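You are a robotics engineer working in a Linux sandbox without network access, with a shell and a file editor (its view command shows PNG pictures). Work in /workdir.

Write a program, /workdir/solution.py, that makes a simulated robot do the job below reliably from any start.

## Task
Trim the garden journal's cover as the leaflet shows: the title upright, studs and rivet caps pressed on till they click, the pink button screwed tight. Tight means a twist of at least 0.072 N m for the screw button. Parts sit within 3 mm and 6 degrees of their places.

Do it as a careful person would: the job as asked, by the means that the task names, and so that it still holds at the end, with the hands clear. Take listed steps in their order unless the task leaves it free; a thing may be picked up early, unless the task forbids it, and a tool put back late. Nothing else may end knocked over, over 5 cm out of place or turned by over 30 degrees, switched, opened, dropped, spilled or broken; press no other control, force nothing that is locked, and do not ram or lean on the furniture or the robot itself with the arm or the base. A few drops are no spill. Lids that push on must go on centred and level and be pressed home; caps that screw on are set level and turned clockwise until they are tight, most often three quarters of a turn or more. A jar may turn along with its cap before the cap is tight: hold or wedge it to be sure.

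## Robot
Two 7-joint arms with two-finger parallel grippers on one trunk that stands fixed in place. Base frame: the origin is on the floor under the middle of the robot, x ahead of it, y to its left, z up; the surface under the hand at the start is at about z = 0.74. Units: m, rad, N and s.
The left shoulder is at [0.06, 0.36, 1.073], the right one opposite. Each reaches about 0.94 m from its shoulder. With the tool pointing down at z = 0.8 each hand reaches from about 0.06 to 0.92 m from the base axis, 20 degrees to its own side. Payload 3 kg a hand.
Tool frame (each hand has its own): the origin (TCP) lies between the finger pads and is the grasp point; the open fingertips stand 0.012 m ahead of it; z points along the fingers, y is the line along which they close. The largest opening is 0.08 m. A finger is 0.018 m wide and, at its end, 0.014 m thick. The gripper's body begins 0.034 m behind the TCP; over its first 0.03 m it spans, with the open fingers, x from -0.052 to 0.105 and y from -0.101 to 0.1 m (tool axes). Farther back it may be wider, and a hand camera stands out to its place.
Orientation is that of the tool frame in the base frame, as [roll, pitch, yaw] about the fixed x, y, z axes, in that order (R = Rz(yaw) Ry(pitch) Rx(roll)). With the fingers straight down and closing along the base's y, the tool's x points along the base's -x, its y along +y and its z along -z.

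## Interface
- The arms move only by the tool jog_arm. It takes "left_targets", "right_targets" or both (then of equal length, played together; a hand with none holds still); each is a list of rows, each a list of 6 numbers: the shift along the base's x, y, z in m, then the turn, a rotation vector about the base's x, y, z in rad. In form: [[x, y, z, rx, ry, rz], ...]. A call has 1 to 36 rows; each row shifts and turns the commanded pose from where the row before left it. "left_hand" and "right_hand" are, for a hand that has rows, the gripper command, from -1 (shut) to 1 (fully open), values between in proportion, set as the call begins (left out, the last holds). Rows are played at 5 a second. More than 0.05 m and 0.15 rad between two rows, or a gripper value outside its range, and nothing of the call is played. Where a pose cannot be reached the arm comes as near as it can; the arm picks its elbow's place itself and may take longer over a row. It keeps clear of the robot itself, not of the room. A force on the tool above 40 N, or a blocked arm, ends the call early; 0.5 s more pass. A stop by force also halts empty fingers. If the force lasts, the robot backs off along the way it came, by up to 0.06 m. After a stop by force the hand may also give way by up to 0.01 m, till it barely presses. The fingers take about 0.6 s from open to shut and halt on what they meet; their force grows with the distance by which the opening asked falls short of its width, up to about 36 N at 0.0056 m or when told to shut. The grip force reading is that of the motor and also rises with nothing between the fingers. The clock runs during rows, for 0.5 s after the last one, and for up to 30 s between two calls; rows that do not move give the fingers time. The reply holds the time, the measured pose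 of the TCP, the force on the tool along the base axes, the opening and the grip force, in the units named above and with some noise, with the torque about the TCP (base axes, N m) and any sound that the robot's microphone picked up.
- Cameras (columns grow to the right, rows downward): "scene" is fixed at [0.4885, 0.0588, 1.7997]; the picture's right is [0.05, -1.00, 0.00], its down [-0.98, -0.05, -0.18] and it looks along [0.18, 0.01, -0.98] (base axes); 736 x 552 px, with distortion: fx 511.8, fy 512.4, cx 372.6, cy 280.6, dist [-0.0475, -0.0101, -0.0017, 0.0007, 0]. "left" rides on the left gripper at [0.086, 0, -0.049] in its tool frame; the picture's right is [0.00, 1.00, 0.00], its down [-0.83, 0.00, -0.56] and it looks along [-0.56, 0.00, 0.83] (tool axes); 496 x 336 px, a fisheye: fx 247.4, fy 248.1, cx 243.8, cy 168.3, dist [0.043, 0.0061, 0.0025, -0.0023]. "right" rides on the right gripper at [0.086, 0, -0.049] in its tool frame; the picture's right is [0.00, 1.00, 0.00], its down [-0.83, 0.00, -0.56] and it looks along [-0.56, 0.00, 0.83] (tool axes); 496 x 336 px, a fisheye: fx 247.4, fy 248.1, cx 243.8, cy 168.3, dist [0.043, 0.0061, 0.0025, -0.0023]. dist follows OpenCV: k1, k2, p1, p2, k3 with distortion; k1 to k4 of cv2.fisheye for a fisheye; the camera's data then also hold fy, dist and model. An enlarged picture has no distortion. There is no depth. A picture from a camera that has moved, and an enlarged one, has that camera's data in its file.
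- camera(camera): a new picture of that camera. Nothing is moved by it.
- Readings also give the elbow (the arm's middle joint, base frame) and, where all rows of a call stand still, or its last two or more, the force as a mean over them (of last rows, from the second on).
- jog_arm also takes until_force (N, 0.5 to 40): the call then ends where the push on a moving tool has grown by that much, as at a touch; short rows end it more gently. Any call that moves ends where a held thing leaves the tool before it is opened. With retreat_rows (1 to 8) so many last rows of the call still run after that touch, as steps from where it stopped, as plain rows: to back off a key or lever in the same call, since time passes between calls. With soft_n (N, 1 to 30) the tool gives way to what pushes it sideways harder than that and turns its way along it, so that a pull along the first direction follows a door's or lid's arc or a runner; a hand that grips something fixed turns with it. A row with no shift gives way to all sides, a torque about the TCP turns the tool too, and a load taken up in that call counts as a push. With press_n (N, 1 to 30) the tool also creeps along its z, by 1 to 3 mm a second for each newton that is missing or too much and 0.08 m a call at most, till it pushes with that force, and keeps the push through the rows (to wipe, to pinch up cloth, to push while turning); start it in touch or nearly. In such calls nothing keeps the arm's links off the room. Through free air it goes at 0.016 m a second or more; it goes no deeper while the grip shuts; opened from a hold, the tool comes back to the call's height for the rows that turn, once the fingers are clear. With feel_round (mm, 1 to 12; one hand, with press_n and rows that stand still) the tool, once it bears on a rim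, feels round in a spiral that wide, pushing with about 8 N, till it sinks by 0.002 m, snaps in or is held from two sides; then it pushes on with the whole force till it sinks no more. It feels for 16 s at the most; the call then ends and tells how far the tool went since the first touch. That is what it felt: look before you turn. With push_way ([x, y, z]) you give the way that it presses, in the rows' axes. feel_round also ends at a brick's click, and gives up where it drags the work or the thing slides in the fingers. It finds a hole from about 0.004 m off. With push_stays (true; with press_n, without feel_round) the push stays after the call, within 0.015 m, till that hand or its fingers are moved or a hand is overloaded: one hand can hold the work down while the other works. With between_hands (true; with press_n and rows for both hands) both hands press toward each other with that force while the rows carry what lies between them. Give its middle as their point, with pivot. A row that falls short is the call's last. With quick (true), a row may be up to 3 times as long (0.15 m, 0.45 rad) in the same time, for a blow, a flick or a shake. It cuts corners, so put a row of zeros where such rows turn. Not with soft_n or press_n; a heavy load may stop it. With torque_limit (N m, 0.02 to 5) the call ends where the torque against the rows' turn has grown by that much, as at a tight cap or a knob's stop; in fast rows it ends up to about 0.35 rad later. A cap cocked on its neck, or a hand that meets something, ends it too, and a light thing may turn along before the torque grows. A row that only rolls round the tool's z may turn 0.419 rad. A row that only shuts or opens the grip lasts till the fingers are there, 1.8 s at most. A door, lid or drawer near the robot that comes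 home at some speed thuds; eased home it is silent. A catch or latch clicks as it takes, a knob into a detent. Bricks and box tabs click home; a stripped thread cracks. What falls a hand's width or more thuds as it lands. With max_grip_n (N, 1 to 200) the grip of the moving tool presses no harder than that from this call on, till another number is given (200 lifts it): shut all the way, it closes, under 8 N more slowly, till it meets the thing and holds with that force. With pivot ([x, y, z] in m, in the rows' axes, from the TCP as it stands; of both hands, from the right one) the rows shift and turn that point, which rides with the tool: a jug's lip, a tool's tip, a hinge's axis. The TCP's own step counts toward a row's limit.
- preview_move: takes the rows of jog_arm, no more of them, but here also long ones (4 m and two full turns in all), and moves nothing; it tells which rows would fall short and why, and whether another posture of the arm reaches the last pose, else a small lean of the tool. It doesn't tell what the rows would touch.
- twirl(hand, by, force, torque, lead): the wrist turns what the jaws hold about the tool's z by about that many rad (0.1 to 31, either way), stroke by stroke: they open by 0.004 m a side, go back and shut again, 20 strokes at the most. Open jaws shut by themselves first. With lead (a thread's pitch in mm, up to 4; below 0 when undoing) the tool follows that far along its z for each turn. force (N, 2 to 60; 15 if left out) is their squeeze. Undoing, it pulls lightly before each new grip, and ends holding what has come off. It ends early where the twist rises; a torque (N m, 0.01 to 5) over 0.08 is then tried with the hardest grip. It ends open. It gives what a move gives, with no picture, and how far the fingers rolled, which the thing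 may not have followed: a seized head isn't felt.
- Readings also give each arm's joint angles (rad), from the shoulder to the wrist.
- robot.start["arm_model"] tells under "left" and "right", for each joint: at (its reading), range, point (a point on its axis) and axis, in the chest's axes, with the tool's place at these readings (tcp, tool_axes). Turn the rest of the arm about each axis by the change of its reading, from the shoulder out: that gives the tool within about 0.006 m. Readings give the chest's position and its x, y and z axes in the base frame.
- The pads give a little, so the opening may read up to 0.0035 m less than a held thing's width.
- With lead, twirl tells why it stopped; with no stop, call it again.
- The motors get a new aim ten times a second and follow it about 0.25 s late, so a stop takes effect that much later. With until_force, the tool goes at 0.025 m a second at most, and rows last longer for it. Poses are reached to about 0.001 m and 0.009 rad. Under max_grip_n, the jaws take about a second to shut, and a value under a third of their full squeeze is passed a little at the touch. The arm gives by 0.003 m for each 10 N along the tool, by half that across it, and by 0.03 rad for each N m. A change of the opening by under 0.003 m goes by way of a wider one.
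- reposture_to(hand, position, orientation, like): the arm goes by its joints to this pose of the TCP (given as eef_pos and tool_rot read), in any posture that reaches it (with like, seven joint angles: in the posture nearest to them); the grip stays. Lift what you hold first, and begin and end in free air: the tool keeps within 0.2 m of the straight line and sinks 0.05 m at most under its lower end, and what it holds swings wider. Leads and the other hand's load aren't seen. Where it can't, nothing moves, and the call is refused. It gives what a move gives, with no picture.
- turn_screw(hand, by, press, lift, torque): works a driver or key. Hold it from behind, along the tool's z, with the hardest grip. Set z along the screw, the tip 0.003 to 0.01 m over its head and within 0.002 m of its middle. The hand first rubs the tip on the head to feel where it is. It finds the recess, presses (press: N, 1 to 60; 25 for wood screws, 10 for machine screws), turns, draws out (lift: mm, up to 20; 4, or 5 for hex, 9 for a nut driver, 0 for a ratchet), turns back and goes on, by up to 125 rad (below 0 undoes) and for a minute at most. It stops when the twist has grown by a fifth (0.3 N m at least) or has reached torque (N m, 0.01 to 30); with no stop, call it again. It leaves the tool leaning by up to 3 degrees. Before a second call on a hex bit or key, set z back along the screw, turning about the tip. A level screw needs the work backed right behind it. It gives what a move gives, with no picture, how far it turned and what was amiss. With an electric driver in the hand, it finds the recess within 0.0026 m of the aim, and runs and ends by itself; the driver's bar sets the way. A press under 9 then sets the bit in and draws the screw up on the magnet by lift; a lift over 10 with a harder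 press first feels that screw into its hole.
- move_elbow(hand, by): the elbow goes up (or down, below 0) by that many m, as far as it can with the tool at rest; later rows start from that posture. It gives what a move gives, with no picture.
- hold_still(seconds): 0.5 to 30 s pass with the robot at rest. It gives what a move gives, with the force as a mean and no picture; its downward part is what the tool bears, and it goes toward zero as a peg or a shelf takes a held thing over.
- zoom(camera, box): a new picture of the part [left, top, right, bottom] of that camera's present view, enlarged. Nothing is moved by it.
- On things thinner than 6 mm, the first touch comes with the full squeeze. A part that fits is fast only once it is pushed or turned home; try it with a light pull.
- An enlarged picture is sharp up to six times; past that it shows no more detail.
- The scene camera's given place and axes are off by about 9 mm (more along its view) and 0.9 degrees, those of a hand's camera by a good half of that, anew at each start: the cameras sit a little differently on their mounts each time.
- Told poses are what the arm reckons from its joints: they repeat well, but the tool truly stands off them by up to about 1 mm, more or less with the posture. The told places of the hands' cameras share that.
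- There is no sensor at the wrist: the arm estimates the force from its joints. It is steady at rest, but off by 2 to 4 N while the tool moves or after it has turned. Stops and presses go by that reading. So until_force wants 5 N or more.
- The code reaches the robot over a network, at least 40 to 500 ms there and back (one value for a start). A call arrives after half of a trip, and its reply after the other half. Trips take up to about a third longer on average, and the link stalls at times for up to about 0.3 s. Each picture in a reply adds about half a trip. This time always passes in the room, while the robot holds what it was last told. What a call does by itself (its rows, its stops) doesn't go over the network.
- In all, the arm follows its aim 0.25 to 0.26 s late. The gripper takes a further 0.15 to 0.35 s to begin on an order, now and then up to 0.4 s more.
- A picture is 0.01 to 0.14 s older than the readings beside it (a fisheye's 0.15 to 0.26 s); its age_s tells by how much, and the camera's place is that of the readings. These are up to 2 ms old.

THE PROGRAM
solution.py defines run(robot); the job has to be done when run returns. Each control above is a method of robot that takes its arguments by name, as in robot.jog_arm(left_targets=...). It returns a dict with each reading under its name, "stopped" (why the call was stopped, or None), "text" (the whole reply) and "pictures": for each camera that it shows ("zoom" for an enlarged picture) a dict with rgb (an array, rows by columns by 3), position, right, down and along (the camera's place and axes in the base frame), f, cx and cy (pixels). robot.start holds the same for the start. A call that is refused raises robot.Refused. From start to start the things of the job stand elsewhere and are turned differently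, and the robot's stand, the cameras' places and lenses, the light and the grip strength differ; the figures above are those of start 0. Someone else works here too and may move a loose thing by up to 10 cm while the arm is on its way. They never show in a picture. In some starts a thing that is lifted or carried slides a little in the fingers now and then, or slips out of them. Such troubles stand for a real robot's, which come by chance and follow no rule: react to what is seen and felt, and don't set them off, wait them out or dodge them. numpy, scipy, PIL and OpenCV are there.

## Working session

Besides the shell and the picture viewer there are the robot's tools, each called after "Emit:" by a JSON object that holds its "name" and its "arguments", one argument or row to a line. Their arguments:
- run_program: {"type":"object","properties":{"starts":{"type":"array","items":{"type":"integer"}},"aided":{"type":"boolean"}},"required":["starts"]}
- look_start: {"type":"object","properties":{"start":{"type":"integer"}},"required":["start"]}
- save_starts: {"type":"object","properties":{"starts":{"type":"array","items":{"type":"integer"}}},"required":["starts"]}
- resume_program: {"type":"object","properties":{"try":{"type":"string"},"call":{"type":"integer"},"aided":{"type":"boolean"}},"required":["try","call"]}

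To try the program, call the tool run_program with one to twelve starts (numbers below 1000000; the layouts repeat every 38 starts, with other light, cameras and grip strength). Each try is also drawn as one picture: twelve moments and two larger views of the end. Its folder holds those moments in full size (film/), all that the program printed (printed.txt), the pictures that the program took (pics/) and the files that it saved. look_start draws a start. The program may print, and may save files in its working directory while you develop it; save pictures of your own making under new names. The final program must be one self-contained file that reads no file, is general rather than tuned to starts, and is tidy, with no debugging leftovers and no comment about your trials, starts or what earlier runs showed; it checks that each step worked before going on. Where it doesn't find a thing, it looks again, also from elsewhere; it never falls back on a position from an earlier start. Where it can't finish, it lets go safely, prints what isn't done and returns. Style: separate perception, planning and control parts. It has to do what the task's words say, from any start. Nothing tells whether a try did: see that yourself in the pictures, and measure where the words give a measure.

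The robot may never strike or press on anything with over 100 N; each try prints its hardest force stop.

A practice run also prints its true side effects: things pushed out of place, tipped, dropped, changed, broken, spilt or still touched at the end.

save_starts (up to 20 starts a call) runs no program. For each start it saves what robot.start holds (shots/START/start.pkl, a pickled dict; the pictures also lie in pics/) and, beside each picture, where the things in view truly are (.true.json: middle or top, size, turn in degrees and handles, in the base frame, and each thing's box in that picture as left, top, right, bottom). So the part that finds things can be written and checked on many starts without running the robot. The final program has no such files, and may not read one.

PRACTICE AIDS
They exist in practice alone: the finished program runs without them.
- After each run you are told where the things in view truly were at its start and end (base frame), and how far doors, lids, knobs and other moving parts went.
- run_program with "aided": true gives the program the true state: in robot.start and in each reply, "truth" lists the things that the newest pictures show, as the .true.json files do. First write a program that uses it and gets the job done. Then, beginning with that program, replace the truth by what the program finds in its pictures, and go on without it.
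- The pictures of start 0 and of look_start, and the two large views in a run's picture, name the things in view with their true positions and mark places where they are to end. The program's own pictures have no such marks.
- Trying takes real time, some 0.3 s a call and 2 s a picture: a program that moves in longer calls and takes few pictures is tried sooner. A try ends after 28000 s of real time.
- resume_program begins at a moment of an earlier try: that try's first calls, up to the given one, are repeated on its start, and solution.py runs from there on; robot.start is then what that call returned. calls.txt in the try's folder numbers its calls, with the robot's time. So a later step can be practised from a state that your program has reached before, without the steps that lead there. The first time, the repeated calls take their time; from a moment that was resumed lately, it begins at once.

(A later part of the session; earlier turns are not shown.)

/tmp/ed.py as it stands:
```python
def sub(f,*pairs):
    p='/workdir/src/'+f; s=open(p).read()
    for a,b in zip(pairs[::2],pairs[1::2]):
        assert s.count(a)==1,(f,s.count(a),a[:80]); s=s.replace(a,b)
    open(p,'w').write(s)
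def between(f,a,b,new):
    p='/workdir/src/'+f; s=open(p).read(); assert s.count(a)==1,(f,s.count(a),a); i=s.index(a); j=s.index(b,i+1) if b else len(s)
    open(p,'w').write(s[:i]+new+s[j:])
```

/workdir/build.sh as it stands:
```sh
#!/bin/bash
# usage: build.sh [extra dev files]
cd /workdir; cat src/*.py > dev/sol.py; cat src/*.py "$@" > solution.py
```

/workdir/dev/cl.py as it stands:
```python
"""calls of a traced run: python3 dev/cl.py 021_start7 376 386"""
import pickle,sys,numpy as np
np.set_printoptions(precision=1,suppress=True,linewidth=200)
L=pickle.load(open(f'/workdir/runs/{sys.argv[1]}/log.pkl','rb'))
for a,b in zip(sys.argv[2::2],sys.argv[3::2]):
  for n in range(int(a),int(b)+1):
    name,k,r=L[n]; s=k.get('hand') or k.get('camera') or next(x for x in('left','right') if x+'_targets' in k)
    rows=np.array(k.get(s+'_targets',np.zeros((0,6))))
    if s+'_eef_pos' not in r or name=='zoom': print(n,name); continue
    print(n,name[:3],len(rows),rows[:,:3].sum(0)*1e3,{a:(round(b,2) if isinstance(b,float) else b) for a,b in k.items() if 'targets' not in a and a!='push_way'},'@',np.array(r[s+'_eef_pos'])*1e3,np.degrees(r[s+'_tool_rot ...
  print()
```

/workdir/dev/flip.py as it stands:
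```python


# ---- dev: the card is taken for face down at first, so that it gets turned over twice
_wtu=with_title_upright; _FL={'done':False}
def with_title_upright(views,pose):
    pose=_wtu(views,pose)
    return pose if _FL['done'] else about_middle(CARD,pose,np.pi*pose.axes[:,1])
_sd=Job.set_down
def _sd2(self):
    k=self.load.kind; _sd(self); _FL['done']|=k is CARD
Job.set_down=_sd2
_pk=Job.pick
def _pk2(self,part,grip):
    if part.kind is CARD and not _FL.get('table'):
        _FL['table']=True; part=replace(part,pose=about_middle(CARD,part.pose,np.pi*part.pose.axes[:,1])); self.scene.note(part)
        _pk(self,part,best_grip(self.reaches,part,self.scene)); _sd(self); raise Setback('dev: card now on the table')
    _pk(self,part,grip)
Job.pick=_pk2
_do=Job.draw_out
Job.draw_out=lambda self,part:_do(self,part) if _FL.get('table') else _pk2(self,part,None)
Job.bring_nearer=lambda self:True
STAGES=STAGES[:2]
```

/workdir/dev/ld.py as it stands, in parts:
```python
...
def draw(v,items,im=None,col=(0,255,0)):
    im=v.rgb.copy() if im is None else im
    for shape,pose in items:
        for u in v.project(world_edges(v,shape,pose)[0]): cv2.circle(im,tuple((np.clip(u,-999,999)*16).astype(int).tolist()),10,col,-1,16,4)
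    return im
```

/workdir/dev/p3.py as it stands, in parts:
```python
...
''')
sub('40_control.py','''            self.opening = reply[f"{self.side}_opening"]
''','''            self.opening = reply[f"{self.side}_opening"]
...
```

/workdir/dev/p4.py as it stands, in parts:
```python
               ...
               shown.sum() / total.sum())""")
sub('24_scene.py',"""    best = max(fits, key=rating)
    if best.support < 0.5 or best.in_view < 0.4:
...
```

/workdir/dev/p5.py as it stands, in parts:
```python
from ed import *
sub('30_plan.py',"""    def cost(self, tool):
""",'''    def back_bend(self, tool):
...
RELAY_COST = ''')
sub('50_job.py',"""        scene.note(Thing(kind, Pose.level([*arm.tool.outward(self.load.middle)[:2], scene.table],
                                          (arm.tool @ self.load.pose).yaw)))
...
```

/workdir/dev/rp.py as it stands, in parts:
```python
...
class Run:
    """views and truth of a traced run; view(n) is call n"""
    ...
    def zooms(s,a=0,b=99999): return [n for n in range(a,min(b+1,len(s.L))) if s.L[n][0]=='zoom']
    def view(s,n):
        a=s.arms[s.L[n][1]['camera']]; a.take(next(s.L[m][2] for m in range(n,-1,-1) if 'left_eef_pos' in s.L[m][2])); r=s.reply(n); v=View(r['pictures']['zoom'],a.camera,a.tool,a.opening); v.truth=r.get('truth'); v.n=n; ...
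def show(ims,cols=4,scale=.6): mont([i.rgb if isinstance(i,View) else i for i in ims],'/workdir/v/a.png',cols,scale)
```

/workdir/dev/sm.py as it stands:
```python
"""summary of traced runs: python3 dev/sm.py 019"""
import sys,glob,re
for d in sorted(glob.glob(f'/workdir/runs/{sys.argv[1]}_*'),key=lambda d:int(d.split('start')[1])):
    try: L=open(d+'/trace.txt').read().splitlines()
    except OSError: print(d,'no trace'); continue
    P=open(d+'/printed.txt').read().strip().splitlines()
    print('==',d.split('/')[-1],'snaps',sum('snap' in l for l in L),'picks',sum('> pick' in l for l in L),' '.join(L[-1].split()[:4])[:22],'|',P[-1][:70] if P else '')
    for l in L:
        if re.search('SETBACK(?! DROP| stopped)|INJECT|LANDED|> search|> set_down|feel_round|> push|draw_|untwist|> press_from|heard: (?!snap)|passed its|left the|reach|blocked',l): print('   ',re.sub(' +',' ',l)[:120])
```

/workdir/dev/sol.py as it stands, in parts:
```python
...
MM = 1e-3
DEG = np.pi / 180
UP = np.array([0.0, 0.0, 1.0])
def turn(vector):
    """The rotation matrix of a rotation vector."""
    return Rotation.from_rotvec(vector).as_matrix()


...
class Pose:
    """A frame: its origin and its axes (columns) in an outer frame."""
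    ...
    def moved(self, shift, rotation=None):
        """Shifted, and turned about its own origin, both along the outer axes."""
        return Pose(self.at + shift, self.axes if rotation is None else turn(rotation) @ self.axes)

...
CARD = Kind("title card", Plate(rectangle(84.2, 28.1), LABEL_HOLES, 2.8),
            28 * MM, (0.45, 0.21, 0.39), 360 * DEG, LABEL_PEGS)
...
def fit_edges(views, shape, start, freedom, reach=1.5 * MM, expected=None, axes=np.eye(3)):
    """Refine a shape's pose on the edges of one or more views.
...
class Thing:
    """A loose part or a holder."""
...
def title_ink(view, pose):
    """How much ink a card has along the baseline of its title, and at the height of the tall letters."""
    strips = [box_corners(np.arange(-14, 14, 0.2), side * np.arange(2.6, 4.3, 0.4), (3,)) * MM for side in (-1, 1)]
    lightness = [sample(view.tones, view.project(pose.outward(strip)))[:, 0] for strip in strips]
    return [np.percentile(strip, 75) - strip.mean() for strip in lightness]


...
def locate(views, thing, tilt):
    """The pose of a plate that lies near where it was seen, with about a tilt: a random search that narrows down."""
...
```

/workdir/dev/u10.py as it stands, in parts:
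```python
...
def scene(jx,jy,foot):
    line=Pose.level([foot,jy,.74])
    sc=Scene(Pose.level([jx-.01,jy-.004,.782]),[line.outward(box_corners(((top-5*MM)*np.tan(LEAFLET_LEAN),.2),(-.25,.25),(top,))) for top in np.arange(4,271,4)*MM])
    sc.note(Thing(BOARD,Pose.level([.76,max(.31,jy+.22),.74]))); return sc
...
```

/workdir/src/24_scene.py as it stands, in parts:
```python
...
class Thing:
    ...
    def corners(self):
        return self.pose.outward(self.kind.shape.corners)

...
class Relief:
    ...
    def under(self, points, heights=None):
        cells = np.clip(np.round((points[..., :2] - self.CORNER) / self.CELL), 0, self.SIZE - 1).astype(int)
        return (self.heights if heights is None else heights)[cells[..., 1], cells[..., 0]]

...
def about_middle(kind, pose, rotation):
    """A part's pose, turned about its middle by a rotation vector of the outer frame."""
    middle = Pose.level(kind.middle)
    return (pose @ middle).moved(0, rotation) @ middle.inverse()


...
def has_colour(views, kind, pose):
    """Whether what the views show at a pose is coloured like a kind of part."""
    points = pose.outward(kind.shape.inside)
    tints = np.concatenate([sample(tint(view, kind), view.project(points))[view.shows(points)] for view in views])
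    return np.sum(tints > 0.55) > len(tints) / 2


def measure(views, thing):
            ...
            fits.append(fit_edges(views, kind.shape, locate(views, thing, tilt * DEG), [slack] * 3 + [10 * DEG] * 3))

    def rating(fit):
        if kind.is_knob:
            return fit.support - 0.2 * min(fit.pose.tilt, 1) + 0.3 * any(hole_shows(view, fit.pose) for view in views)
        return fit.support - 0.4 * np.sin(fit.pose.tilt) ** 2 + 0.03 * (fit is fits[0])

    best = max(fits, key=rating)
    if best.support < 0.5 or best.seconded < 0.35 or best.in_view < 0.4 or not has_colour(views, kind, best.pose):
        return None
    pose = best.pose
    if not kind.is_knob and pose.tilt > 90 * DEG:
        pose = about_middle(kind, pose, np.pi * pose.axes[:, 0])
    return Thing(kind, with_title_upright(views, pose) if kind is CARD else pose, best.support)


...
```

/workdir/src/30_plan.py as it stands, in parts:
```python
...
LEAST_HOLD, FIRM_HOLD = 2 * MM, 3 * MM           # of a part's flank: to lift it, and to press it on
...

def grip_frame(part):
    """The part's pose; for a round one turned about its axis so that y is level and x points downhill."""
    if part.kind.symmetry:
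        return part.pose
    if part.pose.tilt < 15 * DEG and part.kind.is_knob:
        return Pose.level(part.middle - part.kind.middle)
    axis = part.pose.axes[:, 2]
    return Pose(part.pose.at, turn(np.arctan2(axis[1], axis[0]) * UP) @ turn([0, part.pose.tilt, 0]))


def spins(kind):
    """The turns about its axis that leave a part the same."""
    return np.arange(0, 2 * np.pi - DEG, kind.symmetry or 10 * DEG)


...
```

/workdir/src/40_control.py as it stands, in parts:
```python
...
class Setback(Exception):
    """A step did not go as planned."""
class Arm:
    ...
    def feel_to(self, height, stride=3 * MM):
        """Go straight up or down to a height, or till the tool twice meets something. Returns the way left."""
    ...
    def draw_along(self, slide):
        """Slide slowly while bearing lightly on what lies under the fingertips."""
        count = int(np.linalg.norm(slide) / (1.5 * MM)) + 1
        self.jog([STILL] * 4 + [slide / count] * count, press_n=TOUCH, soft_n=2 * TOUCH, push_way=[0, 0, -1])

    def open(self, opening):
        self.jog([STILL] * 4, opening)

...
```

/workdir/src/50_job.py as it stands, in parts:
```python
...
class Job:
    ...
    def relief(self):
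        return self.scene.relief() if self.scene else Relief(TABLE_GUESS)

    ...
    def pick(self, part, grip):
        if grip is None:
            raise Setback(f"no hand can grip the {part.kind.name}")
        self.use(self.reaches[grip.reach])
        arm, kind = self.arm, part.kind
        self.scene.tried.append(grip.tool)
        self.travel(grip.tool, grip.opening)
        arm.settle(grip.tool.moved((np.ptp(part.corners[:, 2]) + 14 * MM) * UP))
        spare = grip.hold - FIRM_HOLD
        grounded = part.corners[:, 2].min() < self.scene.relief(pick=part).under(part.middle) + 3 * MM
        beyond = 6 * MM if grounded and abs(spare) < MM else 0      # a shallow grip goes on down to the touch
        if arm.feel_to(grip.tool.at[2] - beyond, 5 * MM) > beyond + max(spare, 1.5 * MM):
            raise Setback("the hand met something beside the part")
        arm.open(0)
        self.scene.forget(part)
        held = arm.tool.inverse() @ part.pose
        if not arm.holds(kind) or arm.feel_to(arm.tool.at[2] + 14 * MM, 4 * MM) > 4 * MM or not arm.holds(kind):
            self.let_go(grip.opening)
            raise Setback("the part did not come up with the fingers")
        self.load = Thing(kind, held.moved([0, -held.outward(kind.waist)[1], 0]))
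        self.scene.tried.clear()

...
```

```bash
cd /workdir/dev; cat > p6.py <<'E'
from ed import *
sub('40_control.py',"[slide / count] * count","[[*slide / count, 0, 0, 0]] * count")
sub('24_scene.py',"""    if best.support < 0.5 or best.seconded < 0.35 or best.in_view < 0.4 or not has_colour(views, kind, best.pose):
""","""    least_support = 0.5 if best.seconded > 0.35 else 0.65
    if best.support < least_support or best.in_view < 0.4 or not has_colour(views, kind, best.pose):
""")
between('30_plan.py','def grip_frame(part):','def spins(kind):','''def grip_frame(part):
    """The part's pose, level if it is nearly so; a round one is turned about its axis so that x points downhill."""
    kind, pose = part.kind, part.pose
    if np.sin(pose.tilt) < np.sin((15 if kind.is_knob and pose.tilt < 1 else 2.5) * DEG):
        level = Pose.level(part.middle - kind.middle, pose.yaw if kind.symmetry else 0)
        return about_middle(kind, level, np.pi * (pose.tilt > 1) * level.axes[:, 0])
    if kind.symmetry:
        return pose
    return Pose(pose.at, turn(np.arctan2(pose.axes[1, 2], pose.axes[0, 2]) * UP) @ turn([0, pose.tilt, 0]))


''')
between('50_job.py','        spare = grip.hold - FIRM_HOLD','        arm.open(0)\n        self.scene.forget','''        spare = grip.hold - FIRM_HOLD
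        if arm.feel_to(grip.tool.at[2], 5 * MM) > max(spare, 1.5 * MM):
            raise Setback("the hand met something beside the part")
        grounded = part.corners[:, 2].min() < self.scene.relief(pick=part).under(part.middle) + 3 * MM
        if grounded and spare < MM:              # a shallow grip goes on down to the touch
            arm.feel_to(arm.tool.at[2] - 5 * MM)
''')
E
cat ed.py; python3 p6.py; cd ..; grep -n -A22 "def pick" src/50_job.py; grep -n -B2 -A14 "def grip_frame" src/30_plan.py | tail -8
```

```text
def sub(f,*pairs):
    p='/workdir/src/'+f; s=open(p).read()
    for a,b in zip(pairs[::2],pairs[1::2]):
        assert s.count(a)==1,(f,s.count(a),a[:80]); s=s.replace(a,b)
    open(p,'w').write(s)
def between(f,a,b,new):
    p='/workdir/src/'+f; s=open(p).read(); assert s.count(a)==1,(f,s.count(a),a); i=s.index(a); j=s.index(b,i+1) if b else len(s)
    open(p,'w').write(s[:i]+new+s[j:])
191:    def pick(self, part, grip):
192-        if grip is None:
193-            raise Setback(f"no hand can grip the {part.kind.name}")
194-        self.use(self.reaches[grip.reach])
195-        arm, kind = self.arm, part.kind
196-        self.scene.tried.append(grip.tool)
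197-        self.travel(grip.tool, grip.opening)
198-        arm.settle(grip.tool.moved((np.ptp(part.corners[:, 2]) + 14 * MM) * UP))
199-        spare = grip.hold - FIRM_HOLD
200-        if arm.feel_to(grip.tool.at[2], 5 * MM) > max(spare, 1.5 * MM):
201-            raise Setback("the hand met something beside the part")
202-        grounded = part.corners[:, 2].min() < self.scene.relief(pick=part).under(part.middle) + 3 * MM
203-        if grounded and spare < MM:              # a shallow grip goes on down to the touch
204-            arm.feel_to(arm.tool.at[2] - 5 * MM)
205-        arm.open(0)
206-        self.scene.forget(part)
207-        held = arm.tool.inverse() @ part.pose
208-        if not arm.holds(kind) or arm.feel_to(arm.tool.at[2] + 14 * MM, 4 * MM) > 4 * MM or not arm.holds(kind):
209-            self.let_go(grip.opening)
210-            raise Setback("the part did not come up with the fingers")
211-        self.load = Thing(kind, held.moved([0, -held.outward(kind.waist)[1], 0]))
212-        self.scene.tried.clear()
213-
179-        return pose
180-    return Pose(pose.at, turn(np.arctan2(pose.axes[1, 2], pose.axes[0, 2]) * UP) @ turn([0, pose.tilt, 0]))
181-
182-
183-def spins(kind):
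184-    """The turns about its axis that leave a part the same."""
185-    return np.arange(0, 2 * np.pi - DEG, kind.symmetry or 10 * DEG)
186-
```

```bash
cd /workdir; ./build.sh dev/trace.py dev/drop.py; python3 -c "import solution"
```

```text
(no output)
```

Emit:
{"name": "run_program", "arguments": {
  "starts": [0,1,4,5,7,9,10,13],
  "aided": true
}}

```text
start 0: the program ran to its end; ended at 426 s after 166 calls; force stops 0; side effects: none; picture: runs/029_start0/film.png
truly, at the start (base frame, m): title card middle [0.811, 0.305, 0.758], turned -91.0 degrees; label frame middle [0.746, 0.307, 0.759], turned -91.0 degrees; lace rosette middle [0.675, 0.343, 0.759], turned -91.0 degrees; copper bezel middle [0.673, 0.26, 0.76], turned -91.0 degrees; key charm middle [0.789, -0.154, 0.759], turned -104.0 degrees; corner stud middle [0.855, -0.237, 0.746], turned -89.0 degrees; corner stud middle [0.57, -0.045, 0.746], turned -159.0 degrees; corner stud middle [0.59, 0.145, 0.746], turned -32.0 degrees; corner stud middle [0.774, -0.347, 0.746], turned 62.0 degrees; rivet cap middle [0.639, -0.264, 0.745], turned 177.0 degrees; rivet cap middle [0.688, -0.268, 0.745], turned 158.0 degrees; rivet cap middle [0.874, 0.162, 0.745], turned 74.0 degrees; screw button middle [0.71, -0.16, 0.748], turned 102.0 degrees; peg board middle [0.739, 0.307, 0.751], turned -91.0 degrees; garden journal middle [0.74, 0.05, 0.774], turned -90.0 degrees
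truly, at the end (base frame, m): title card middle [0.824, 0.306, 0.749], turned -78.0 degrees; label frame middle [0.74, 0.282, 0.759], turned -76.0 degrees; lace rosette middle [0.662, 0.297, 0.759], turned -77.0 degrees; copper bezel middle [0.683, 0.217, 0.76], turned -76.0 degrees; key charm middle [0.789, -0.154, 0.759], turned -104.0 degrees; corner stud middle [0.855, -0.237, 0.746], turned -89.0 degrees; corner stud middle [0.57, -0.045, 0.746], turned -159.0 degrees; corner stud middle [0.59, 0.145, 0.746], turned -32.0 degrees; corner stud middle [0.774, -0.347, 0.746], turned 62.0 degrees; rivet cap middle [0.639, -0.264, 0.745], turned 177.0 degrees; rivet cap middle [0.688, -0.268, 0.745], turned 158.0 degrees; rivet cap middle [0.519, 0.04, 0.745], turned 174.0 degrees; screw button middle [0.71, -0.16, 0.748], turned 102.0 degrees
Setback: DROPPED title card.
Setback: the part did not come up with the fingers.
Setback: the hand met something beside the part.
Setback: the hand met something beside the part.
Setback: the hand met something beside the part.
Setback: the hand met something beside the part.
Setback: the hand met something beside the part.
Setback: the hand met something beside the part.
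Not done: title card (label, spine side and label, open side); label frame (label, spine side and label, open side); key charm (key); rivet cap (label, spine side); rivet cap (label, open side); rivet cap (key); lace rosette (screw); copper bezel (screw); screw button (screw); corner stud (head, spine side); corner stud (head, open side); corner stud (foot, spine side); corner stud (foot, open side)

start 1: the program ran to its end; ended at 1427 s after 562 calls; force stops 1, the hardest at 40 N; side effects: none; picture: runs/029_start1/film.png
truly, at the start (base frame, m): title card middle [0.672, 0.376, 0.758], turned -103.0 degrees; label frame middle [0.609, 0.39, 0.759], turned -103.0 degrees; lace rosette middle [0.547, 0.441, 0.759], turned -103.0 degrees; copper bezel middle [0.528, 0.36, 0.76], turned -103.0 degrees; key charm middle [0.655, -0.092, 0.759], turned -74.0 degrees; corner stud middle [0.48, -0.112, 0.746], turned 54.0 degrees; corner stud middle [0.765, -0.15, 0.746], turned -96.0 degrees; corner stud middle [0.566, -0.123, 0.746], turned 151.0 degrees; corner stud middle [0.773, -0.035, 0.746], turned -141.0 degrees; rivet cap middle [0.728, -0.001, 0.745], turned -158.0 degrees; rivet cap middle [0.824, -0.032, 0.745], turned 20.0 degrees; rivet cap middle [0.489, 0.177, 0.745], turned 102.0 degrees; screw button middle [0.655, 0.021, 0.748], turned 40.0 degrees; peg board middle [0.602, 0.392, 0.751], turned -103.0 degrees; garden journal middle [0.69, 0.15, 0.774], turned -90.0 degrees
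truly, at the end (base frame, m): title card middle [0.74, 0.146, 0.783], turned -90.0 degrees; label frame middle [0.74, 0.146, 0.787], turned -90.0 degrees; lace rosette middle [0.681, 0.146, 0.784], turned -120.0 degrees; copper bezel middle [0.681, 0.147, 0.789], turned -113.0 degrees; key charm middle [0.627, 0.144, 0.784], turned -90.0 degrees; corner stud middle [0.775, 0.2, 0.788], turned 139.0 degrees; corner stud middle [0.607, 0.092, 0.788], turned -64.0 degrees; corner stud middle [0.607, 0.2, 0.788], turned -179.0 degrees; corner stud middle [0.775, 0.092, 0.788], turned 179.0 degrees; rivet cap middle [0.628, 0.17, 0.792], turned -147.0 degrees; rivet cap middle [0.74, 0.181, 0.795], turned 11.0 degrees; rivet cap middle [0.74, 0.111, 0.795], turned 101.0 degrees; screw button middle [0.681, 0.146, 0.8], turned -177.0 degrees; peg board middle [0.613, 0.387, 0.751], turned -104.0 degrees
Setback: DROPPED title card.
Setback: DROPPED label frame.
Setback: DROPPED rivet cap.
Setback: the part is not where it was seen.
Setback: DROPPED rivet cap.
Setback: DROPPED lace rosette.
Setback: DROPPED screw button.
Setback: DROPPED corner stud.
Setback: DROPPED corner stud.
The cover is trimmed.

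start 4: the program ran to its end; ended at 1034 s after 425 calls; force stops 0; side effects: none; picture: runs/029_start4/film.png
truly, at the start (base frame, m): title card middle [0.688, 0.295, 0.758], turned -112.0 degrees; label frame middle [0.628, 0.319, 0.759], turned -112.0 degrees; lace rosette middle [0.573, 0.378, 0.759], turned -112.0 degrees; copper bezel middle [0.543, 0.301, 0.76], turned -112.0 degrees; key charm middle [0.715, -0.142, 0.759], turned -87.0 degrees; corner stud middle [0.819, -0.252, 0.746], turned 119.0 degrees; corner stud middle [0.452, -0.036, 0.746], turned -67.0 degrees; corner stud middle [0.814, -0.063, 0.746], turned -119.0 degrees; corner stud middle [0.502, -0.09, 0.746], turned -23.0 degrees; rivet cap middle [0.766, -0.258, 0.745], turned -70.0 degrees; rivet cap middle [0.667, -0.046, 0.745], turned 19.0 degrees; rivet cap middle [0.634, -0.068, 0.745], turned -65.0 degrees; screw button middle [0.49, -0.155, 0.748], turned 176.0 degrees; charm rest middle [0.715, -0.141, 0.751], turned -87.0 degrees; peg board middle [0.621, 0.322, 0.751], turned -112.0 degrees; garden journal middle [0.69, 0.1, 0.774], turned -90.0 degrees
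truly, at the end (base frame, m): title card middle [0.739, 0.096, 0.783], turned -90.0 degrees; label frame middle [0.739, 0.096, 0.787], turned -90.0 degrees; lace rosette middle [0.68, 0.096, 0.784], turned -90.0 degrees; copper bezel middle [0.681, 0.095, 0.789], turned -132.0 degrees; key charm middle [0.628, 0.093, 0.784], turned -90.0 degrees; corner stud middle [0.607, 0.042, 0.788], turned 150.0 degrees; corner stud middle [0.775, 0.15, 0.788], turned -77.0 degrees; corner stud middle [0.775, 0.042, 0.788], turned -139.0 degrees; corner stud middle [0.607, 0.15, 0.788], turned -2.0 degrees; rivet cap middle [0.628, 0.12, 0.792], turned -31.0 degrees; rivet cap middle [0.74, 0.061, 0.795], turned 30.0 degrees; rivet cap middle [0.74, 0.131, 0.795], turned -41.0 degrees; screw button middle [0.681, 0.096, 0.8], turned 173.0 degrees; peg board middle [0.621, 0.322, 0.751], turned -111.0 degrees
Setback: DROPPED key charm.
Setback: DROPPED rivet cap.
Setback: DROPPED rivet cap.
Setback: DROPPED copper bezel.
The cover is trimmed.

start 5: the program ran to its end; ended at 1094 s after 418 calls; force stops 0; side effects: none; picture: runs/029_start5/film.png
truly, at the start (base frame, m): title card middle [0.726, 0.339, 0.758], turned -78.0 degrees; label frame middle [0.662, 0.326, 0.759], turned -78.0 degrees; lace rosette middle [0.585, 0.345, 0.759], turned -78.0 degrees; copper bezel middle [0.602, 0.264, 0.76], turned -78.0 degrees; key charm middle [0.803, -0.168, 0.759], turned -111.0 degrees; corner stud middle [0.629, -0.1, 0.746], turned -110.0 degrees; corner stud middle [0.471, -0.091, 0.746], turned -52.0 degrees; corner stud middle [0.672, -0.317, 0.746], turned -68.0 degrees; corner stud middle [0.824, -0.248, 0.746], turned 8.0 degrees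; rivet cap middle [0.721, -0.259, 0.745], turned 64.0 degrees; rivet cap middle [0.734, -0.087, 0.745], turned -49.0 degrees; rivet cap middle [0.657, -0.03, 0.745], turned 53.0 degrees; screw button middle [0.677, -0.071, 0.748], turned 67.0 degrees; peg board middle [0.655, 0.324, 0.751], turned -78.0 degrees; garden journal middle [0.74, 0.1, 0.774], turned -90.0 degrees; charm rest middle [0.804, -0.167, 0.751], turned -111.0 degrees
truly, at the end (base frame, m): title card middle [0.789, 0.097, 0.783], turned -90.0 degrees; label frame middle [0.789, 0.096, 0.787], turned -90.0 degrees; lace rosette middle [0.731, 0.097, 0.784], turned 0.0 degrees; copper bezel middle [0.73, 0.097, 0.789], turned -88.0 degrees; key charm middle [0.677, 0.096, 0.784], turned -91.0 degrees; corner stud middle [0.824, 0.151, 0.788], turned -41.0 degrees; corner stud middle [0.824, 0.043, 0.788], turned 17.0 degrees; corner stud middle [0.656, 0.043, 0.788], turned -38.0 degrees; corner stud middle [0.656, 0.151, 0.788], turned 47.0 degrees; rivet cap middle [0.677, 0.121, 0.792], turned 105.0 degrees; rivet cap middle [0.789, 0.132, 0.795], turned -71.0 degrees; rivet cap middle [0.789, 0.062, 0.795], turned 72.0 degrees; screw button middle [0.73, 0.097, 0.8], turned 71.0 degrees; peg board middle [0.655, 0.324, 0.751], turned -78.0 degrees
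Setback: DROPPED title card.
Setback: DROPPED lace rosette.
Setback: DROPPED screw button.
The cover is trimmed.

start 7: the program ran to its end; ended at 1110 s after 486 calls; force stops 0; side effects: none; picture: runs/029_start7/film.png
truly, at the start (base frame, m): title card middle [0.795, 0.372, 0.758], turned -91.0 degrees; label frame middle [0.73, 0.373, 0.759], turned -91.0 degrees; lace rosette middle [0.658, 0.41, 0.759], turned -91.0 degrees; copper bezel middle [0.657, 0.327, 0.76], turned -91.0 degrees; key charm middle [0.768, -0.015, 0.759], turned -91.0 degrees; corner stud middle [0.566, -0.178, 0.746], turned 161.0 degrees; corner stud middle [0.707, 0.261, 0.746], turned -92.0 degrees; corner stud middle [0.692, -0.118, 0.746], turned 101.0 degrees; corner stud middle [0.828, -0.058, 0.746], turned -11.0 degrees; rivet cap middle [0.819, -0.014, 0.745], turned -175.0 degrees; rivet cap middle [0.505, -0.118, 0.745], turned -117.0 degrees; rivet cap middle [0.536, 0.105, 0.745], turned 51.0 degrees; screw button middle [0.65, -0.081, 0.748], turned 170.0 degrees; peg board middle [0.722, 0.373, 0.751], turned -91.0 degrees; charm rest middle [0.768, -0.014, 0.751], turned -91.0 degrees; garden journal middle [0.69, 0.15, 0.774], turned -90.0 degrees
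truly, at the end (base frame, m): title card middle [0.74, 0.147, 0.783], turned -90.0 degrees; label frame middle [0.74, 0.146, 0.787], turned -90.0 degrees; lace rosette middle [0.681, 0.146, 0.784], turned -60.0 degrees; copper bezel middle [0.68, 0.146, 0.789], turned -101.0 degrees; key charm middle [0.628, 0.145, 0.784], turned -90.0 degrees; corner stud middle [0.607, 0.093, 0.788], turned 171.0 degrees; corner stud middle [0.775, 0.201, 0.788], turned -112.0 degrees; corner stud middle [0.607, 0.201, 0.788], turned 131.0 degrees; corner stud middle [0.775, 0.093, 0.788], turned -21.0 degrees; rivet cap middle [0.628, 0.171, 0.792], turned -104.0 degrees; rivet cap middle [0.74, 0.182, 0.795], turned -87.0 degrees; rivet cap middle [0.74, 0.112, 0.795], turned 128.0 degrees; screw button middle [0.681, 0.147, 0.8], turned 179.0 degrees
Setback: DROPPED title card.
Setback: DROPPED label frame.
Setback: DROPPED key charm.
Setback: DROPPED rivet cap.
Setback: DROPPED lace rosette.
The cover is trimmed.

start 9: the program ran to its end; ended at 1724 s after 619 calls; force stops 0; side effects: none; picture: runs/029_start9/film.png
truly, at the start (base frame, m): title card middle [0.731, 0.343, 0.758], turned -90.0 degrees; label frame middle [0.666, 0.343, 0.759], turned -90.0 degrees; lace rosette middle [0.594, 0.379, 0.759], turned -90.0 degrees; copper bezel middle [0.594, 0.296, 0.76], turned -90.0 degrees; key charm middle [0.634, -0.12, 0.759], turned -115.0 degrees; corner stud middle [0.621, 0.232, 0.746], turned -157.0 degrees; corner stud middle [0.515, 0.101, 0.746], turned -36.0 degrees; corner stud middle [0.691, -0.032, 0.746], turned 38.0 degrees; corner stud middle [0.774, -0.022, 0.746], turned -130.0 degrees; rivet cap middle [0.73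, -0.096, 0.745], turned -179.0 degrees; rivet cap middle [0.794, -0.092, 0.745], turned -25.0 degrees; rivet cap middle [0.591, -0.041, 0.745], turned 101.0 degrees; screw button middle [0.825, -0.136, 0.748], turned -120.0 degrees; peg board middle [0.659, 0.343, 0.751], turned -90.0 degrees; charm rest middle [0.634, -0.119, 0.751], turned -115.0 degrees; garden journal middle [0.69, 0.1, 0.774], turned -90.0 degrees
truly, at the end (base frame, m): title card middle [0.74, 0.097, 0.783], turned -90.0 degrees; label frame middle [0.74, 0.097, 0.787], turned -90.0 degrees; lace rosette middle [0.681, 0.096, 0.784], turned -30.0 degrees; copper bezel middle [0.681, 0.096, 0.789], turned -111.0 degrees; key charm middle [0.628, 0.094, 0.784], turned -90.0 degrees; corner stud middle [0.775, 0.043, 0.788], turned -128.0 degrees; corner stud middle [0.775, 0.151, 0.788], turned -106.0 degrees; corner stud middle [0.607, 0.151, 0.788], turned 48.0 degrees; corner stud middle [0.607, 0.043, 0.788], turned -107.0 degrees; rivet cap middle [0.74, 0.132, 0.795], turned -125.0 degrees; rivet cap middle [0.628, 0.121, 0.792], turned -8.0 degrees; rivet cap middle [0.74, 0.062, 0.795], turned 111.0 degrees; screw button middle [0.681, 0.097, 0.8], turned 79.0 degrees; peg board middle [0.659, 0.343, 0.751], turned -90.0 degrees
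Setback: DROPPED label frame.
Setback: DROPPED key charm.
Setback: DROPPED rivet cap.
Setback: DROPPED rivet cap.
Setback: no hand can get at the rivet cap.
Setback: DROPPED lace rosette.
Setback: DROPPED screw button.
Setback: DROPPED corner stud.
The cover is trimmed.

start 10: the program ran to its end; ended at 1111 s after 492 calls; force stops 0; side effects: none; picture: runs/029_start10/film.png
truly, at the start (base frame, m): title card middle [0.804, 0.412, 0.758], turned -74.0 degrees; label frame middle [0.742, 0.395, 0.759], turned -74.0 degrees; lace rosette middle [0.663, 0.409, 0.759], turned -74.0 degrees; copper bezel middle [0.685, 0.329, 0.76], turned -74.0 degrees; key charm middle [0.642, -0.124, 0.759], turned -118.0 degrees; corner stud middle [0.81, 0.017, 0.746], turned 25.0 degrees; corner stud middle [0.523, -0.042, 0.746], turned -159.0 degrees; corner stud middle [0.726, 0.021, 0.746], turned 154.0 degrees; corner stud middle [0.573, -0.163, 0.746], turned 172.0 degrees; rivet cap middle [0.625, -0.201, 0.745], turned 87.0 degrees; rivet cap middle [0.827, -0.077, 0.745], turned -62.0 degrees; rivet cap middle [0.477, -0.234, 0.745], turned -166.0 degrees; screw button middle [0.394, -0.144, 0.748], turned 49.0 degrees; charm rest middle [0.642, -0.123, 0.751], turned -118.0 degrees; garden journal middle [0.69, 0.15, 0.774], turned -90.0 degrees; peg board middle [0.734, 0.393, 0.751], turned -74.0 degrees
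truly, at the end (base frame, m): title card middle [0.738, 0.147, 0.783], turned -90.0 degrees; label frame middle [0.739, 0.146, 0.787], turned -89.0 degrees; lace rosette middle [0.68, 0.147, 0.784], turned -30.0 degrees; copper bezel middle [0.68, 0.147, 0.789], turned -85.0 degrees; key charm middle [0.626, 0.144, 0.784], turned -90.0 degrees; corner stud middle [0.774, 0.092, 0.788], turned -14.0 degrees; corner stud middle [0.606, 0.2, 0.788], turned -130.0 degrees; corner stud middle [0.774, 0.2, 0.788], turned 121.0 degrees; corner stud middle [0.606, 0.092, 0.788], turned -178.0 degrees; rivet cap middle [0.627, 0.17, 0.792], turned 106.0 degrees; rivet cap middle [0.739, 0.111, 0.794], turned -40.0 degrees; rivet cap middle [0.739, 0.181, 0.795], turned -127.0 degrees; screw button middle [0.68, 0.146, 0.8], turned 70.0 degrees
Setback: DROPPED label frame.
Setback: DROPPED key charm.
Setback: DROPPED rivet cap.
Setback: DROPPED rivet cap.
Setback: DROPPED lace rosette.
Setback: the part did not come up with the fingers.
Setback: DROPPED corner stud.
The cover is trimmed.

start 13: the program ran to its end; ended at 594 s after 251 calls; force stops 0; side effects: none; picture: runs/029_start13/film.png
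truly, at the start (base frame, m): title card middle [0.729, 0.445, 0.758], turned -83.0 degrees; label frame middle [0.664, 0.438, 0.759], turned -83.0 degrees; lace rosette middle [0.589, 0.464, 0.759], turned -83.0 degrees; copper bezel middle [0.598, 0.381, 0.76], turned -83.0 degrees; key charm middle [0.704, -0.126, 0.759], turned -70.0 degrees; corner stud middle [0.689, -0.213, 0.746], turned 111.0 degrees; corner stud middle [0.437, 0.054, 0.746], turned -46.0 degrees; corner stud middle [0.463, 0.21, 0.746], turned 5.0 degrees; corner stud middle [0.584, 0.002, 0.746], turned -151.0 degrees; rivet cap middle [0.546, -0.258, 0.745], turned -45.0 degrees; rivet cap middle [0.694, 0.007, 0.745], turned 40.0 degrees; rivet cap middle [0.883, -0.086, 0.745], turned -179.0 degrees; screw button middle [0.761, -0.041, 0.748], turned 136.0 degrees; peg board middle [0.657, 0.437, 0.751], turned -83.0 degrees; charm rest middle [0.704, -0.125, 0.751], turned -70.0 degrees; garden journal middle [0.69, 0.15, 0.774], turned -90.0 degrees
truly, at the end (base frame, m): title card middle [0.739, 0.146, 0.783], turned -90.0 degrees; label frame middle [0.739, 0.146, 0.787], turned -90.0 degrees; lace rosette middle [0.589, 0.464, 0.759], turned -83.0 degrees; copper bezel middle [0.599, 0.381, 0.76], turned -83.0 degrees; key charm middle [0.627, -0.15, 0.742], turned -68.0 degrees; corner stud middle [0.689, -0.213, 0.746], turned 111.0 degrees; corner stud middle [0.437, 0.054, 0.746], turned -46.0 degrees; corner stud middle [0.463, 0.21, 0.746], turned 5.0 degrees; corner stud middle [0.584, 0.002, 0.746], turned -151.0 degrees; rivet cap middle [0.546, -0.258, 0.745], turned -45.0 degrees; rivet cap middle [0.694, 0.007, 0.745], turned 40.0 degrees; rivet cap middle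 [0.58, -0.1, 0.745], turned 70.0 degrees; screw button middle [0.761, -0.041, 0.748], turned 136.0 degrees; peg board middle [0.657, 0.437, 0.751], turned -83.0 degrees
Setback: DROPPED title card.
Setback: the part is not where it was seen.
Setback: the part is not where it was seen.
Setback: DROPPED key charm.
Setback: the arm does not reach the pose.
Setback: the hand met something beside the part.
Setback: the arm does not reach the pose.
Setback: the arm does not reach the pose.
Setback: the hand met something beside the part.
Setback: the hand met something beside the part.
Not done: key charm (key); rivet cap (label, spine side); rivet cap (label, open side); rivet cap (key); lace rosette (screw); copper bezel (screw); screw button (screw); corner stud (head, spine side); corner stud (head, open side); corner stud (foot, spine side); corner stud (foot, open side)
```

```bash
cd /workdir; t(){ grep -vE "> use|feel_to|journal P|> examine|changed by as much" runs/$1/trace.txt | awk -v a=$2 -v b=$3 '$1>=a && $1<=b' | sed 's/  */ /g' | cut -c1-135; }; t 029_start0 50 130; echo; t 029_start13 160 230; python3 dev/sm.py 029 | grep -A14 -E "start(1|9) " | grep -vE "INJECT|search"
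```

```text
 56 159 measure -> <card P[812.1 305.1 757.4] y-91.2 t1.0 s0.94> ERR [1.1 0.1 0.8] yaw -0.2 tilt 1/0
 56 159 > pick [<grip c2.6 P[812.1 305.1 764.3] y88.8 t180.0 o42>]
 61 173 > line_up [title card (label, spine side and label, open side) <grip c2.6 P[789.8 47.2 796.4] y89.7 t179.8 o38>]
 61 173 INJECT title card [] [801.6 175.9 839.3]
 62 178 SETBACK DROPPED title card
 65 180 LANDED (array([813., 305., 762.]), -92.0, 34)
 65 180 > search [title card]
 74 208 measure -> <card P[814. 305. 762.] y-92.3 t153.1 s0.53> ERR [ 0.3 0. -1.2] yaw -0.3 tilt 153/34
 74 208 > pick [<grip c27.6 P[814.6 304.4 769.3] y111.8 t139.3 o42>]
 82 234 SETBACK the part did not come up with the fingers
 85 236 > search [title card]
 92 252 measure -> <card P[822.4 306. 751.5] y-77.2 t178.5 s0.72> ERR [0.4 0.1 1.1] yaw -0.2 tilt 179/180
 92 252 > pick [<grip c30.5 P[815.2 337.7 761. ] y102.8 t175.0 o42>]
 98 268 SETBACK the hand met something beside the part
106 286 measure -> <card P[822.6 306.2 751.5] y-77.4 t179.3 s0.89> ERR [0.6 0.2 1.1] yaw -0.4 tilt 179/180
106 286 > pick [<grip c32.9 P[815.5 338. 761. ] y102.6 t175.0 o42>]
112 299 SETBACK the hand met something beside the part
120 318 measure -> <card P[823.3 306.2 751.7] y-77.5 t179.5 s0.92> ERR [0.3 0.2 1.3] yaw -0.5 tilt 179/180
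120 318 > pick [<grip c35.1 P[816.3 337.9 761. ] y102.5 t175.0 o42>]
124 329 SETBACK the hand met something beside the part

160 398 measure -> <charm P[ 669.7 -106.3 744.3] y-70.5 t24.7 s0.67> ERR [-0.8 0.4 0.1] yaw 0.5 tilt 25/25
160 398 > draw_out [<charm P[ 669.7 -106.3 744.3] y-70.5 t24.7 s0.67>]
167 425 draw_along [right] -> None @[ 641.6 -162.8 759.8] F[0.4, 0.9, 6.9] 
175 446 measure -> <charm P[ 622.2 -124.2 740.3] y-68.7 t0.9 s0.63> ERR [0.5 1.1 0.5] yaw 0.3 tilt 1/0
175 446 > pick [<grip c1.8 P[ 622.2 -124.3 752.8] y111.3 t180.0 o35>]
179 457 SETBACK the arm does not reach the pose
188 472 measure -> <charm P[ 620.6 -125. 739.9] y-68.5 t0.5 s0.73> ERR [-0.1 0.4 0.2] yaw -0.5 tilt 1/0
188 472 > pick [<grip c3.5 P[ 620.6 -125. 752.4] y136.5 t180.0 o35>]
193 482 SETBACK the hand met something beside the part
201 498 measure -> <charm P[ 620.7 -125.1 739.5] y-68.4 t0.5 s0.71> ERR [ 0. 0.3 -0.1] yaw -0.4 tilt 0/0
201 498 > pick [<grip c3.5 P[ 620.7 -125.1 752. ] y86.6 t180.0 o35>]
205 506 SETBACK the arm does not reach the pose
214 521 measure -> <charm P[ 620.9 -125.1 739.2] y-68.5 t0.6 s0.72> ERR [ 0.1 0.2 -0.3] yaw -0.5 tilt 1/0
214 521 > pick [<grip c4.3 P[ 620.9 -125.2 751.7] y111.5 t180.0 o35>]
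218 529 SETBACK the arm does not reach the pose
227 546 measure -> <charm P[ 617. -125.8 739.8] y-68.0 t0.7 s0.78> ERR [-0.5 0.6 0.1] yaw 0.0 tilt 1/0
227 546 > pick [<grip c5.2 P[ 617. -125.9 752.3] y162.0 t180.0 o35>]
== 029_start1 snaps 7 picks 22 539 1426 cpu 184.90758 | The cover is trimmed.
     43 124 ! stopped in row 1 (right hand): the force on the tool passed its limit at 40 N (the readings are from after the
     44 126 > set_down []
     51 151 untwist [right] -> None @[ 379.6 -529.5 1022.7] F[-1.2, 2.6, -1.6] 
     66 185 LANDED (array([679., 371., 759.]), -103.0, 42)
     73 210 > draw_out [<card P[677.3 371.3 756.1] y77.0 t36.3 s0.53>]
     79 236 draw_along [left] -> None @[734.2 345.1 758.6] F[-2.3, 1.5, 4.8] 
     86 251 > draw_out [<card P[720.5 354.8 743.7] y-103.6 t13.9 s0.68>]
     92 280 draw_along [left] -> None @[777.9 328.9 755.4] F[-4.0, 1.3, 6.7] 
    134 366 LANDED (array([620., 385., 759.]), -103.0, 0)
--
== 029_start9 snaps 7 picks 27 599 1723 cpu 185.76586 | The cover is trimmed.
     74 201 LANDED (array([668., 325., 750.]), -84.0, 0)
    114 292 LANDED (array([608., -74., 742.]), -135.0, 180)
    156 404 LANDED (array([782., -2., 746.]), -174.0, 90)
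    195 501 LANDED (array([782., -2., 746.]), -174.0, 90)
    221 574 > draw_out [<cap P[782.4 -7.9 745.4] y95.6 t89.9 s0.93>]
    221 574 SETBACK no hand can get at the rivet cap
    235 617 > set_down []
```

```bash
cd /workdir/dev; python3 cl.py 029_start1 41 44 | cut -c1-200; python3 cl.py 029_start0 75 81 | cut -c1-200; python3 - <<'E'
from rp import *
ims=[]
for nm,a,b in (('029_start0',70,74),('029_start0',88,92),('029_start1',69,73),('029_start13',171,175)):
    R=Run(nm); ims+=[R.view(n) for n in R.zooms(a,b)][-3:]
show(ims,6,.45)
E
```

```text
41 jog 6 [  1.   1. -59.] {} @ [822.6 -33.4 778.9] [-179.8   15.3 -149.8] F [1.2, -0.8, -0.7] o 26.4 
42 jog 12 [  0.   0. -25.] {'until_force': 7.0} @ [822.5 -33.2 754.3] [-179.9   15.3 -149.8] F [-1.0, -0.2, 2.4] o 26.4 
43 jog 4 [0. 0. 0.] {'right_hand': -1.0} @ [821.1 -32.  754.3] [-180.    14.8 -149.7] F [-1.7, 1.0, 0.2] o 12.5 stopped in row 1 (right hand): the force on the tool passed its limit 
44 jog 6 [ 0.  0. 14.] {'until_force': 7.0} @ [822.  -32.9 768.4] [-180.    14.9 -149.7] F [0.5, -0.3, 0.3] o 12.5 

75 jog 19 [ 5. -5.  0.] {'left_hand': 0.05} @ [814.8 303.7 839.2] [-165.1   38.1  111.7] F [0.8, -0.6, -1.0] o 42.1 
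76 jog 5 [  0.   1. -39.] {} @ [813.9 304.4 800.1] [-164.4   38.4  112.1] F [0.7, -1.1, -1.2] o 42.1 
77 jog 3 [1. 0. 0.] {} @ [814.9 304.4 800.5] [-165.    38.5  111.7] F [0.3, -0.8, -0.6] o 42.1 
78 jog 3 [ 0.  0. -1.] {} @ [814.9 305.3 799.5] [-165.2   38.1  111.6] F [0.6, -1.3, -0.7] o 42.1 
79 jog 13 [  0.   0. -30.] {'until_force': 7.0} @ [815.4 304.8 769.7] [-165.2   38.1  111.6] F [1.4, -0.2, 1.3] o 41.8 
80 jog 4 [0. 0. 0.] {'left_hand': -1.0} @ [815.1 305.3 769.3] [-164.8   38.3  111.5] F [1.6, -0.7, 2.5] o 2.5 
81 jog 4 [0. 0. 0.] {'left_hand': 0.05} @ [815.1 305.3 769.3] [-164.8   38.3  111.5] F [1.6, -0.5, -0.4] o 41.4 
```

View /workdir/v/a.png

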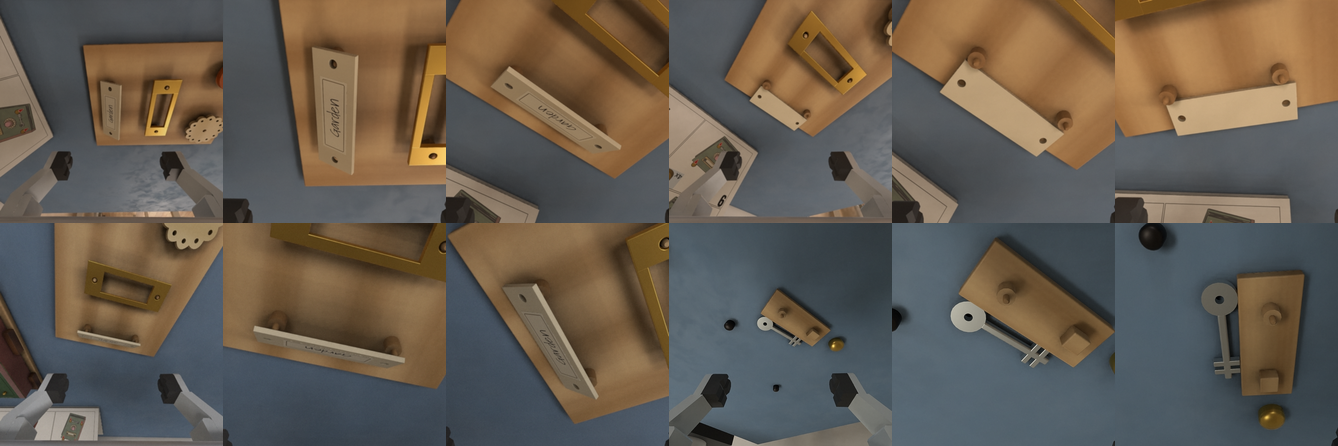

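```bash
cd /workdir/dev; cat > v4.py <<'E'
from rp import *
ims=[]
for nm,a,b,c,yaw in (('029_start0',70,74,(.813,.305,.762),-92),('029_start1',69,73,(.679,.371,.759),-103)):
    R=Run(nm); V=[R.view(n) for n in R.zooms(a,b)][-2:]
    print([t for t in V[0].truth if t['name']=='title card'][0]['centre'],[t for t in V[0].truth if t['name']=='title card'][0]['tilt'])
    g=Thing(CARD,Pose.level(c,yaw*DEG)); F=[]
    for tilt in (8,25,45):
        p=locate(V,g,tilt*DEG); f=fit_edges(V,CARD.shape,p,[3*MM]*3+[10*DEG]*3); print(tilt,p.at*1e3,round(p.tilt/DEG),f.pose.at*1e3,round(f.pose.tilt/DEG),round(f.support,2)); F.append(f)
    for r in (-42,-34,34,42):
        f=fit_edges(V,CARD.shape,about_middle(CARD,g.pose.moved(-CARD.middle),r*DEG*g.pose.axes[:,0]),[3*MM]*3+[10*DEG]*3); print('roll',r,f.pose.at*1e3,round(f.pose.tilt/DEG),round(f.support,2),np.array([title_ink(v,f.pose) for v in V]).ravel()); F.append(f)
    b=max(F[:3],key=lambda f:f.support)
    ims+=[draw(v,[(CARD.shape,b.pose)]) for v in V]
show(ims,4,.7)
E
python3 v4.py
```

```text
[0.813, 0.305, 0.762] 34
8 [812.69 305.26 759.61] 27 [812.71 305.35 759.52] 27 0.53
25 [812.71 305.2  759.68] 27 [812.7  305.27 759.53] 27 0.53
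45 [812.69 305.11 759.54] 27 [812.7  305.1  759.53] 27 0.53
roll -42 [812.22 305.83 759.48] 40 0.61 [0.11 0.09 0.01 0.18]
roll -34 [813.24 305.06 760.88] 33 0.84 [0.17 0.03 0.15 0.02]
roll 34 [813.42 303.71 764.15] 38 0.33 [0.12 0.2  0.03 0.04]
roll 42 [814.37 303.84 763.77] 44 0.4 [0.01 0.19 0.04 0.04]
[0.679, 0.371, 0.759] 42
8 [677.3  371.58 756.32] 36 [677.39 371.59 756.12] 36 0.53
25 [677.14 371.26 756.28] 37 [677.33 371.32 756.11] 36 0.53
45 [677.16 371.07 756.22] 37 [677.31 371.22 756.1 ] 36 0.54
roll -42 [678.13 371.41 757.35] 42 0.97 [0.11 0.04 0.15 0.02]
roll -34 [677.83 371.59 756.37] 34 0.38 [0.02 0.11 0.02 0.06]
roll 34 [678.98 369.82 759.29] 29 0.06 [0.03 0.06 0.02 0.02]
roll 42 [679.17 369.92 758.99] 39 0.05 [0.01 0.04 0.04 0.05]
```

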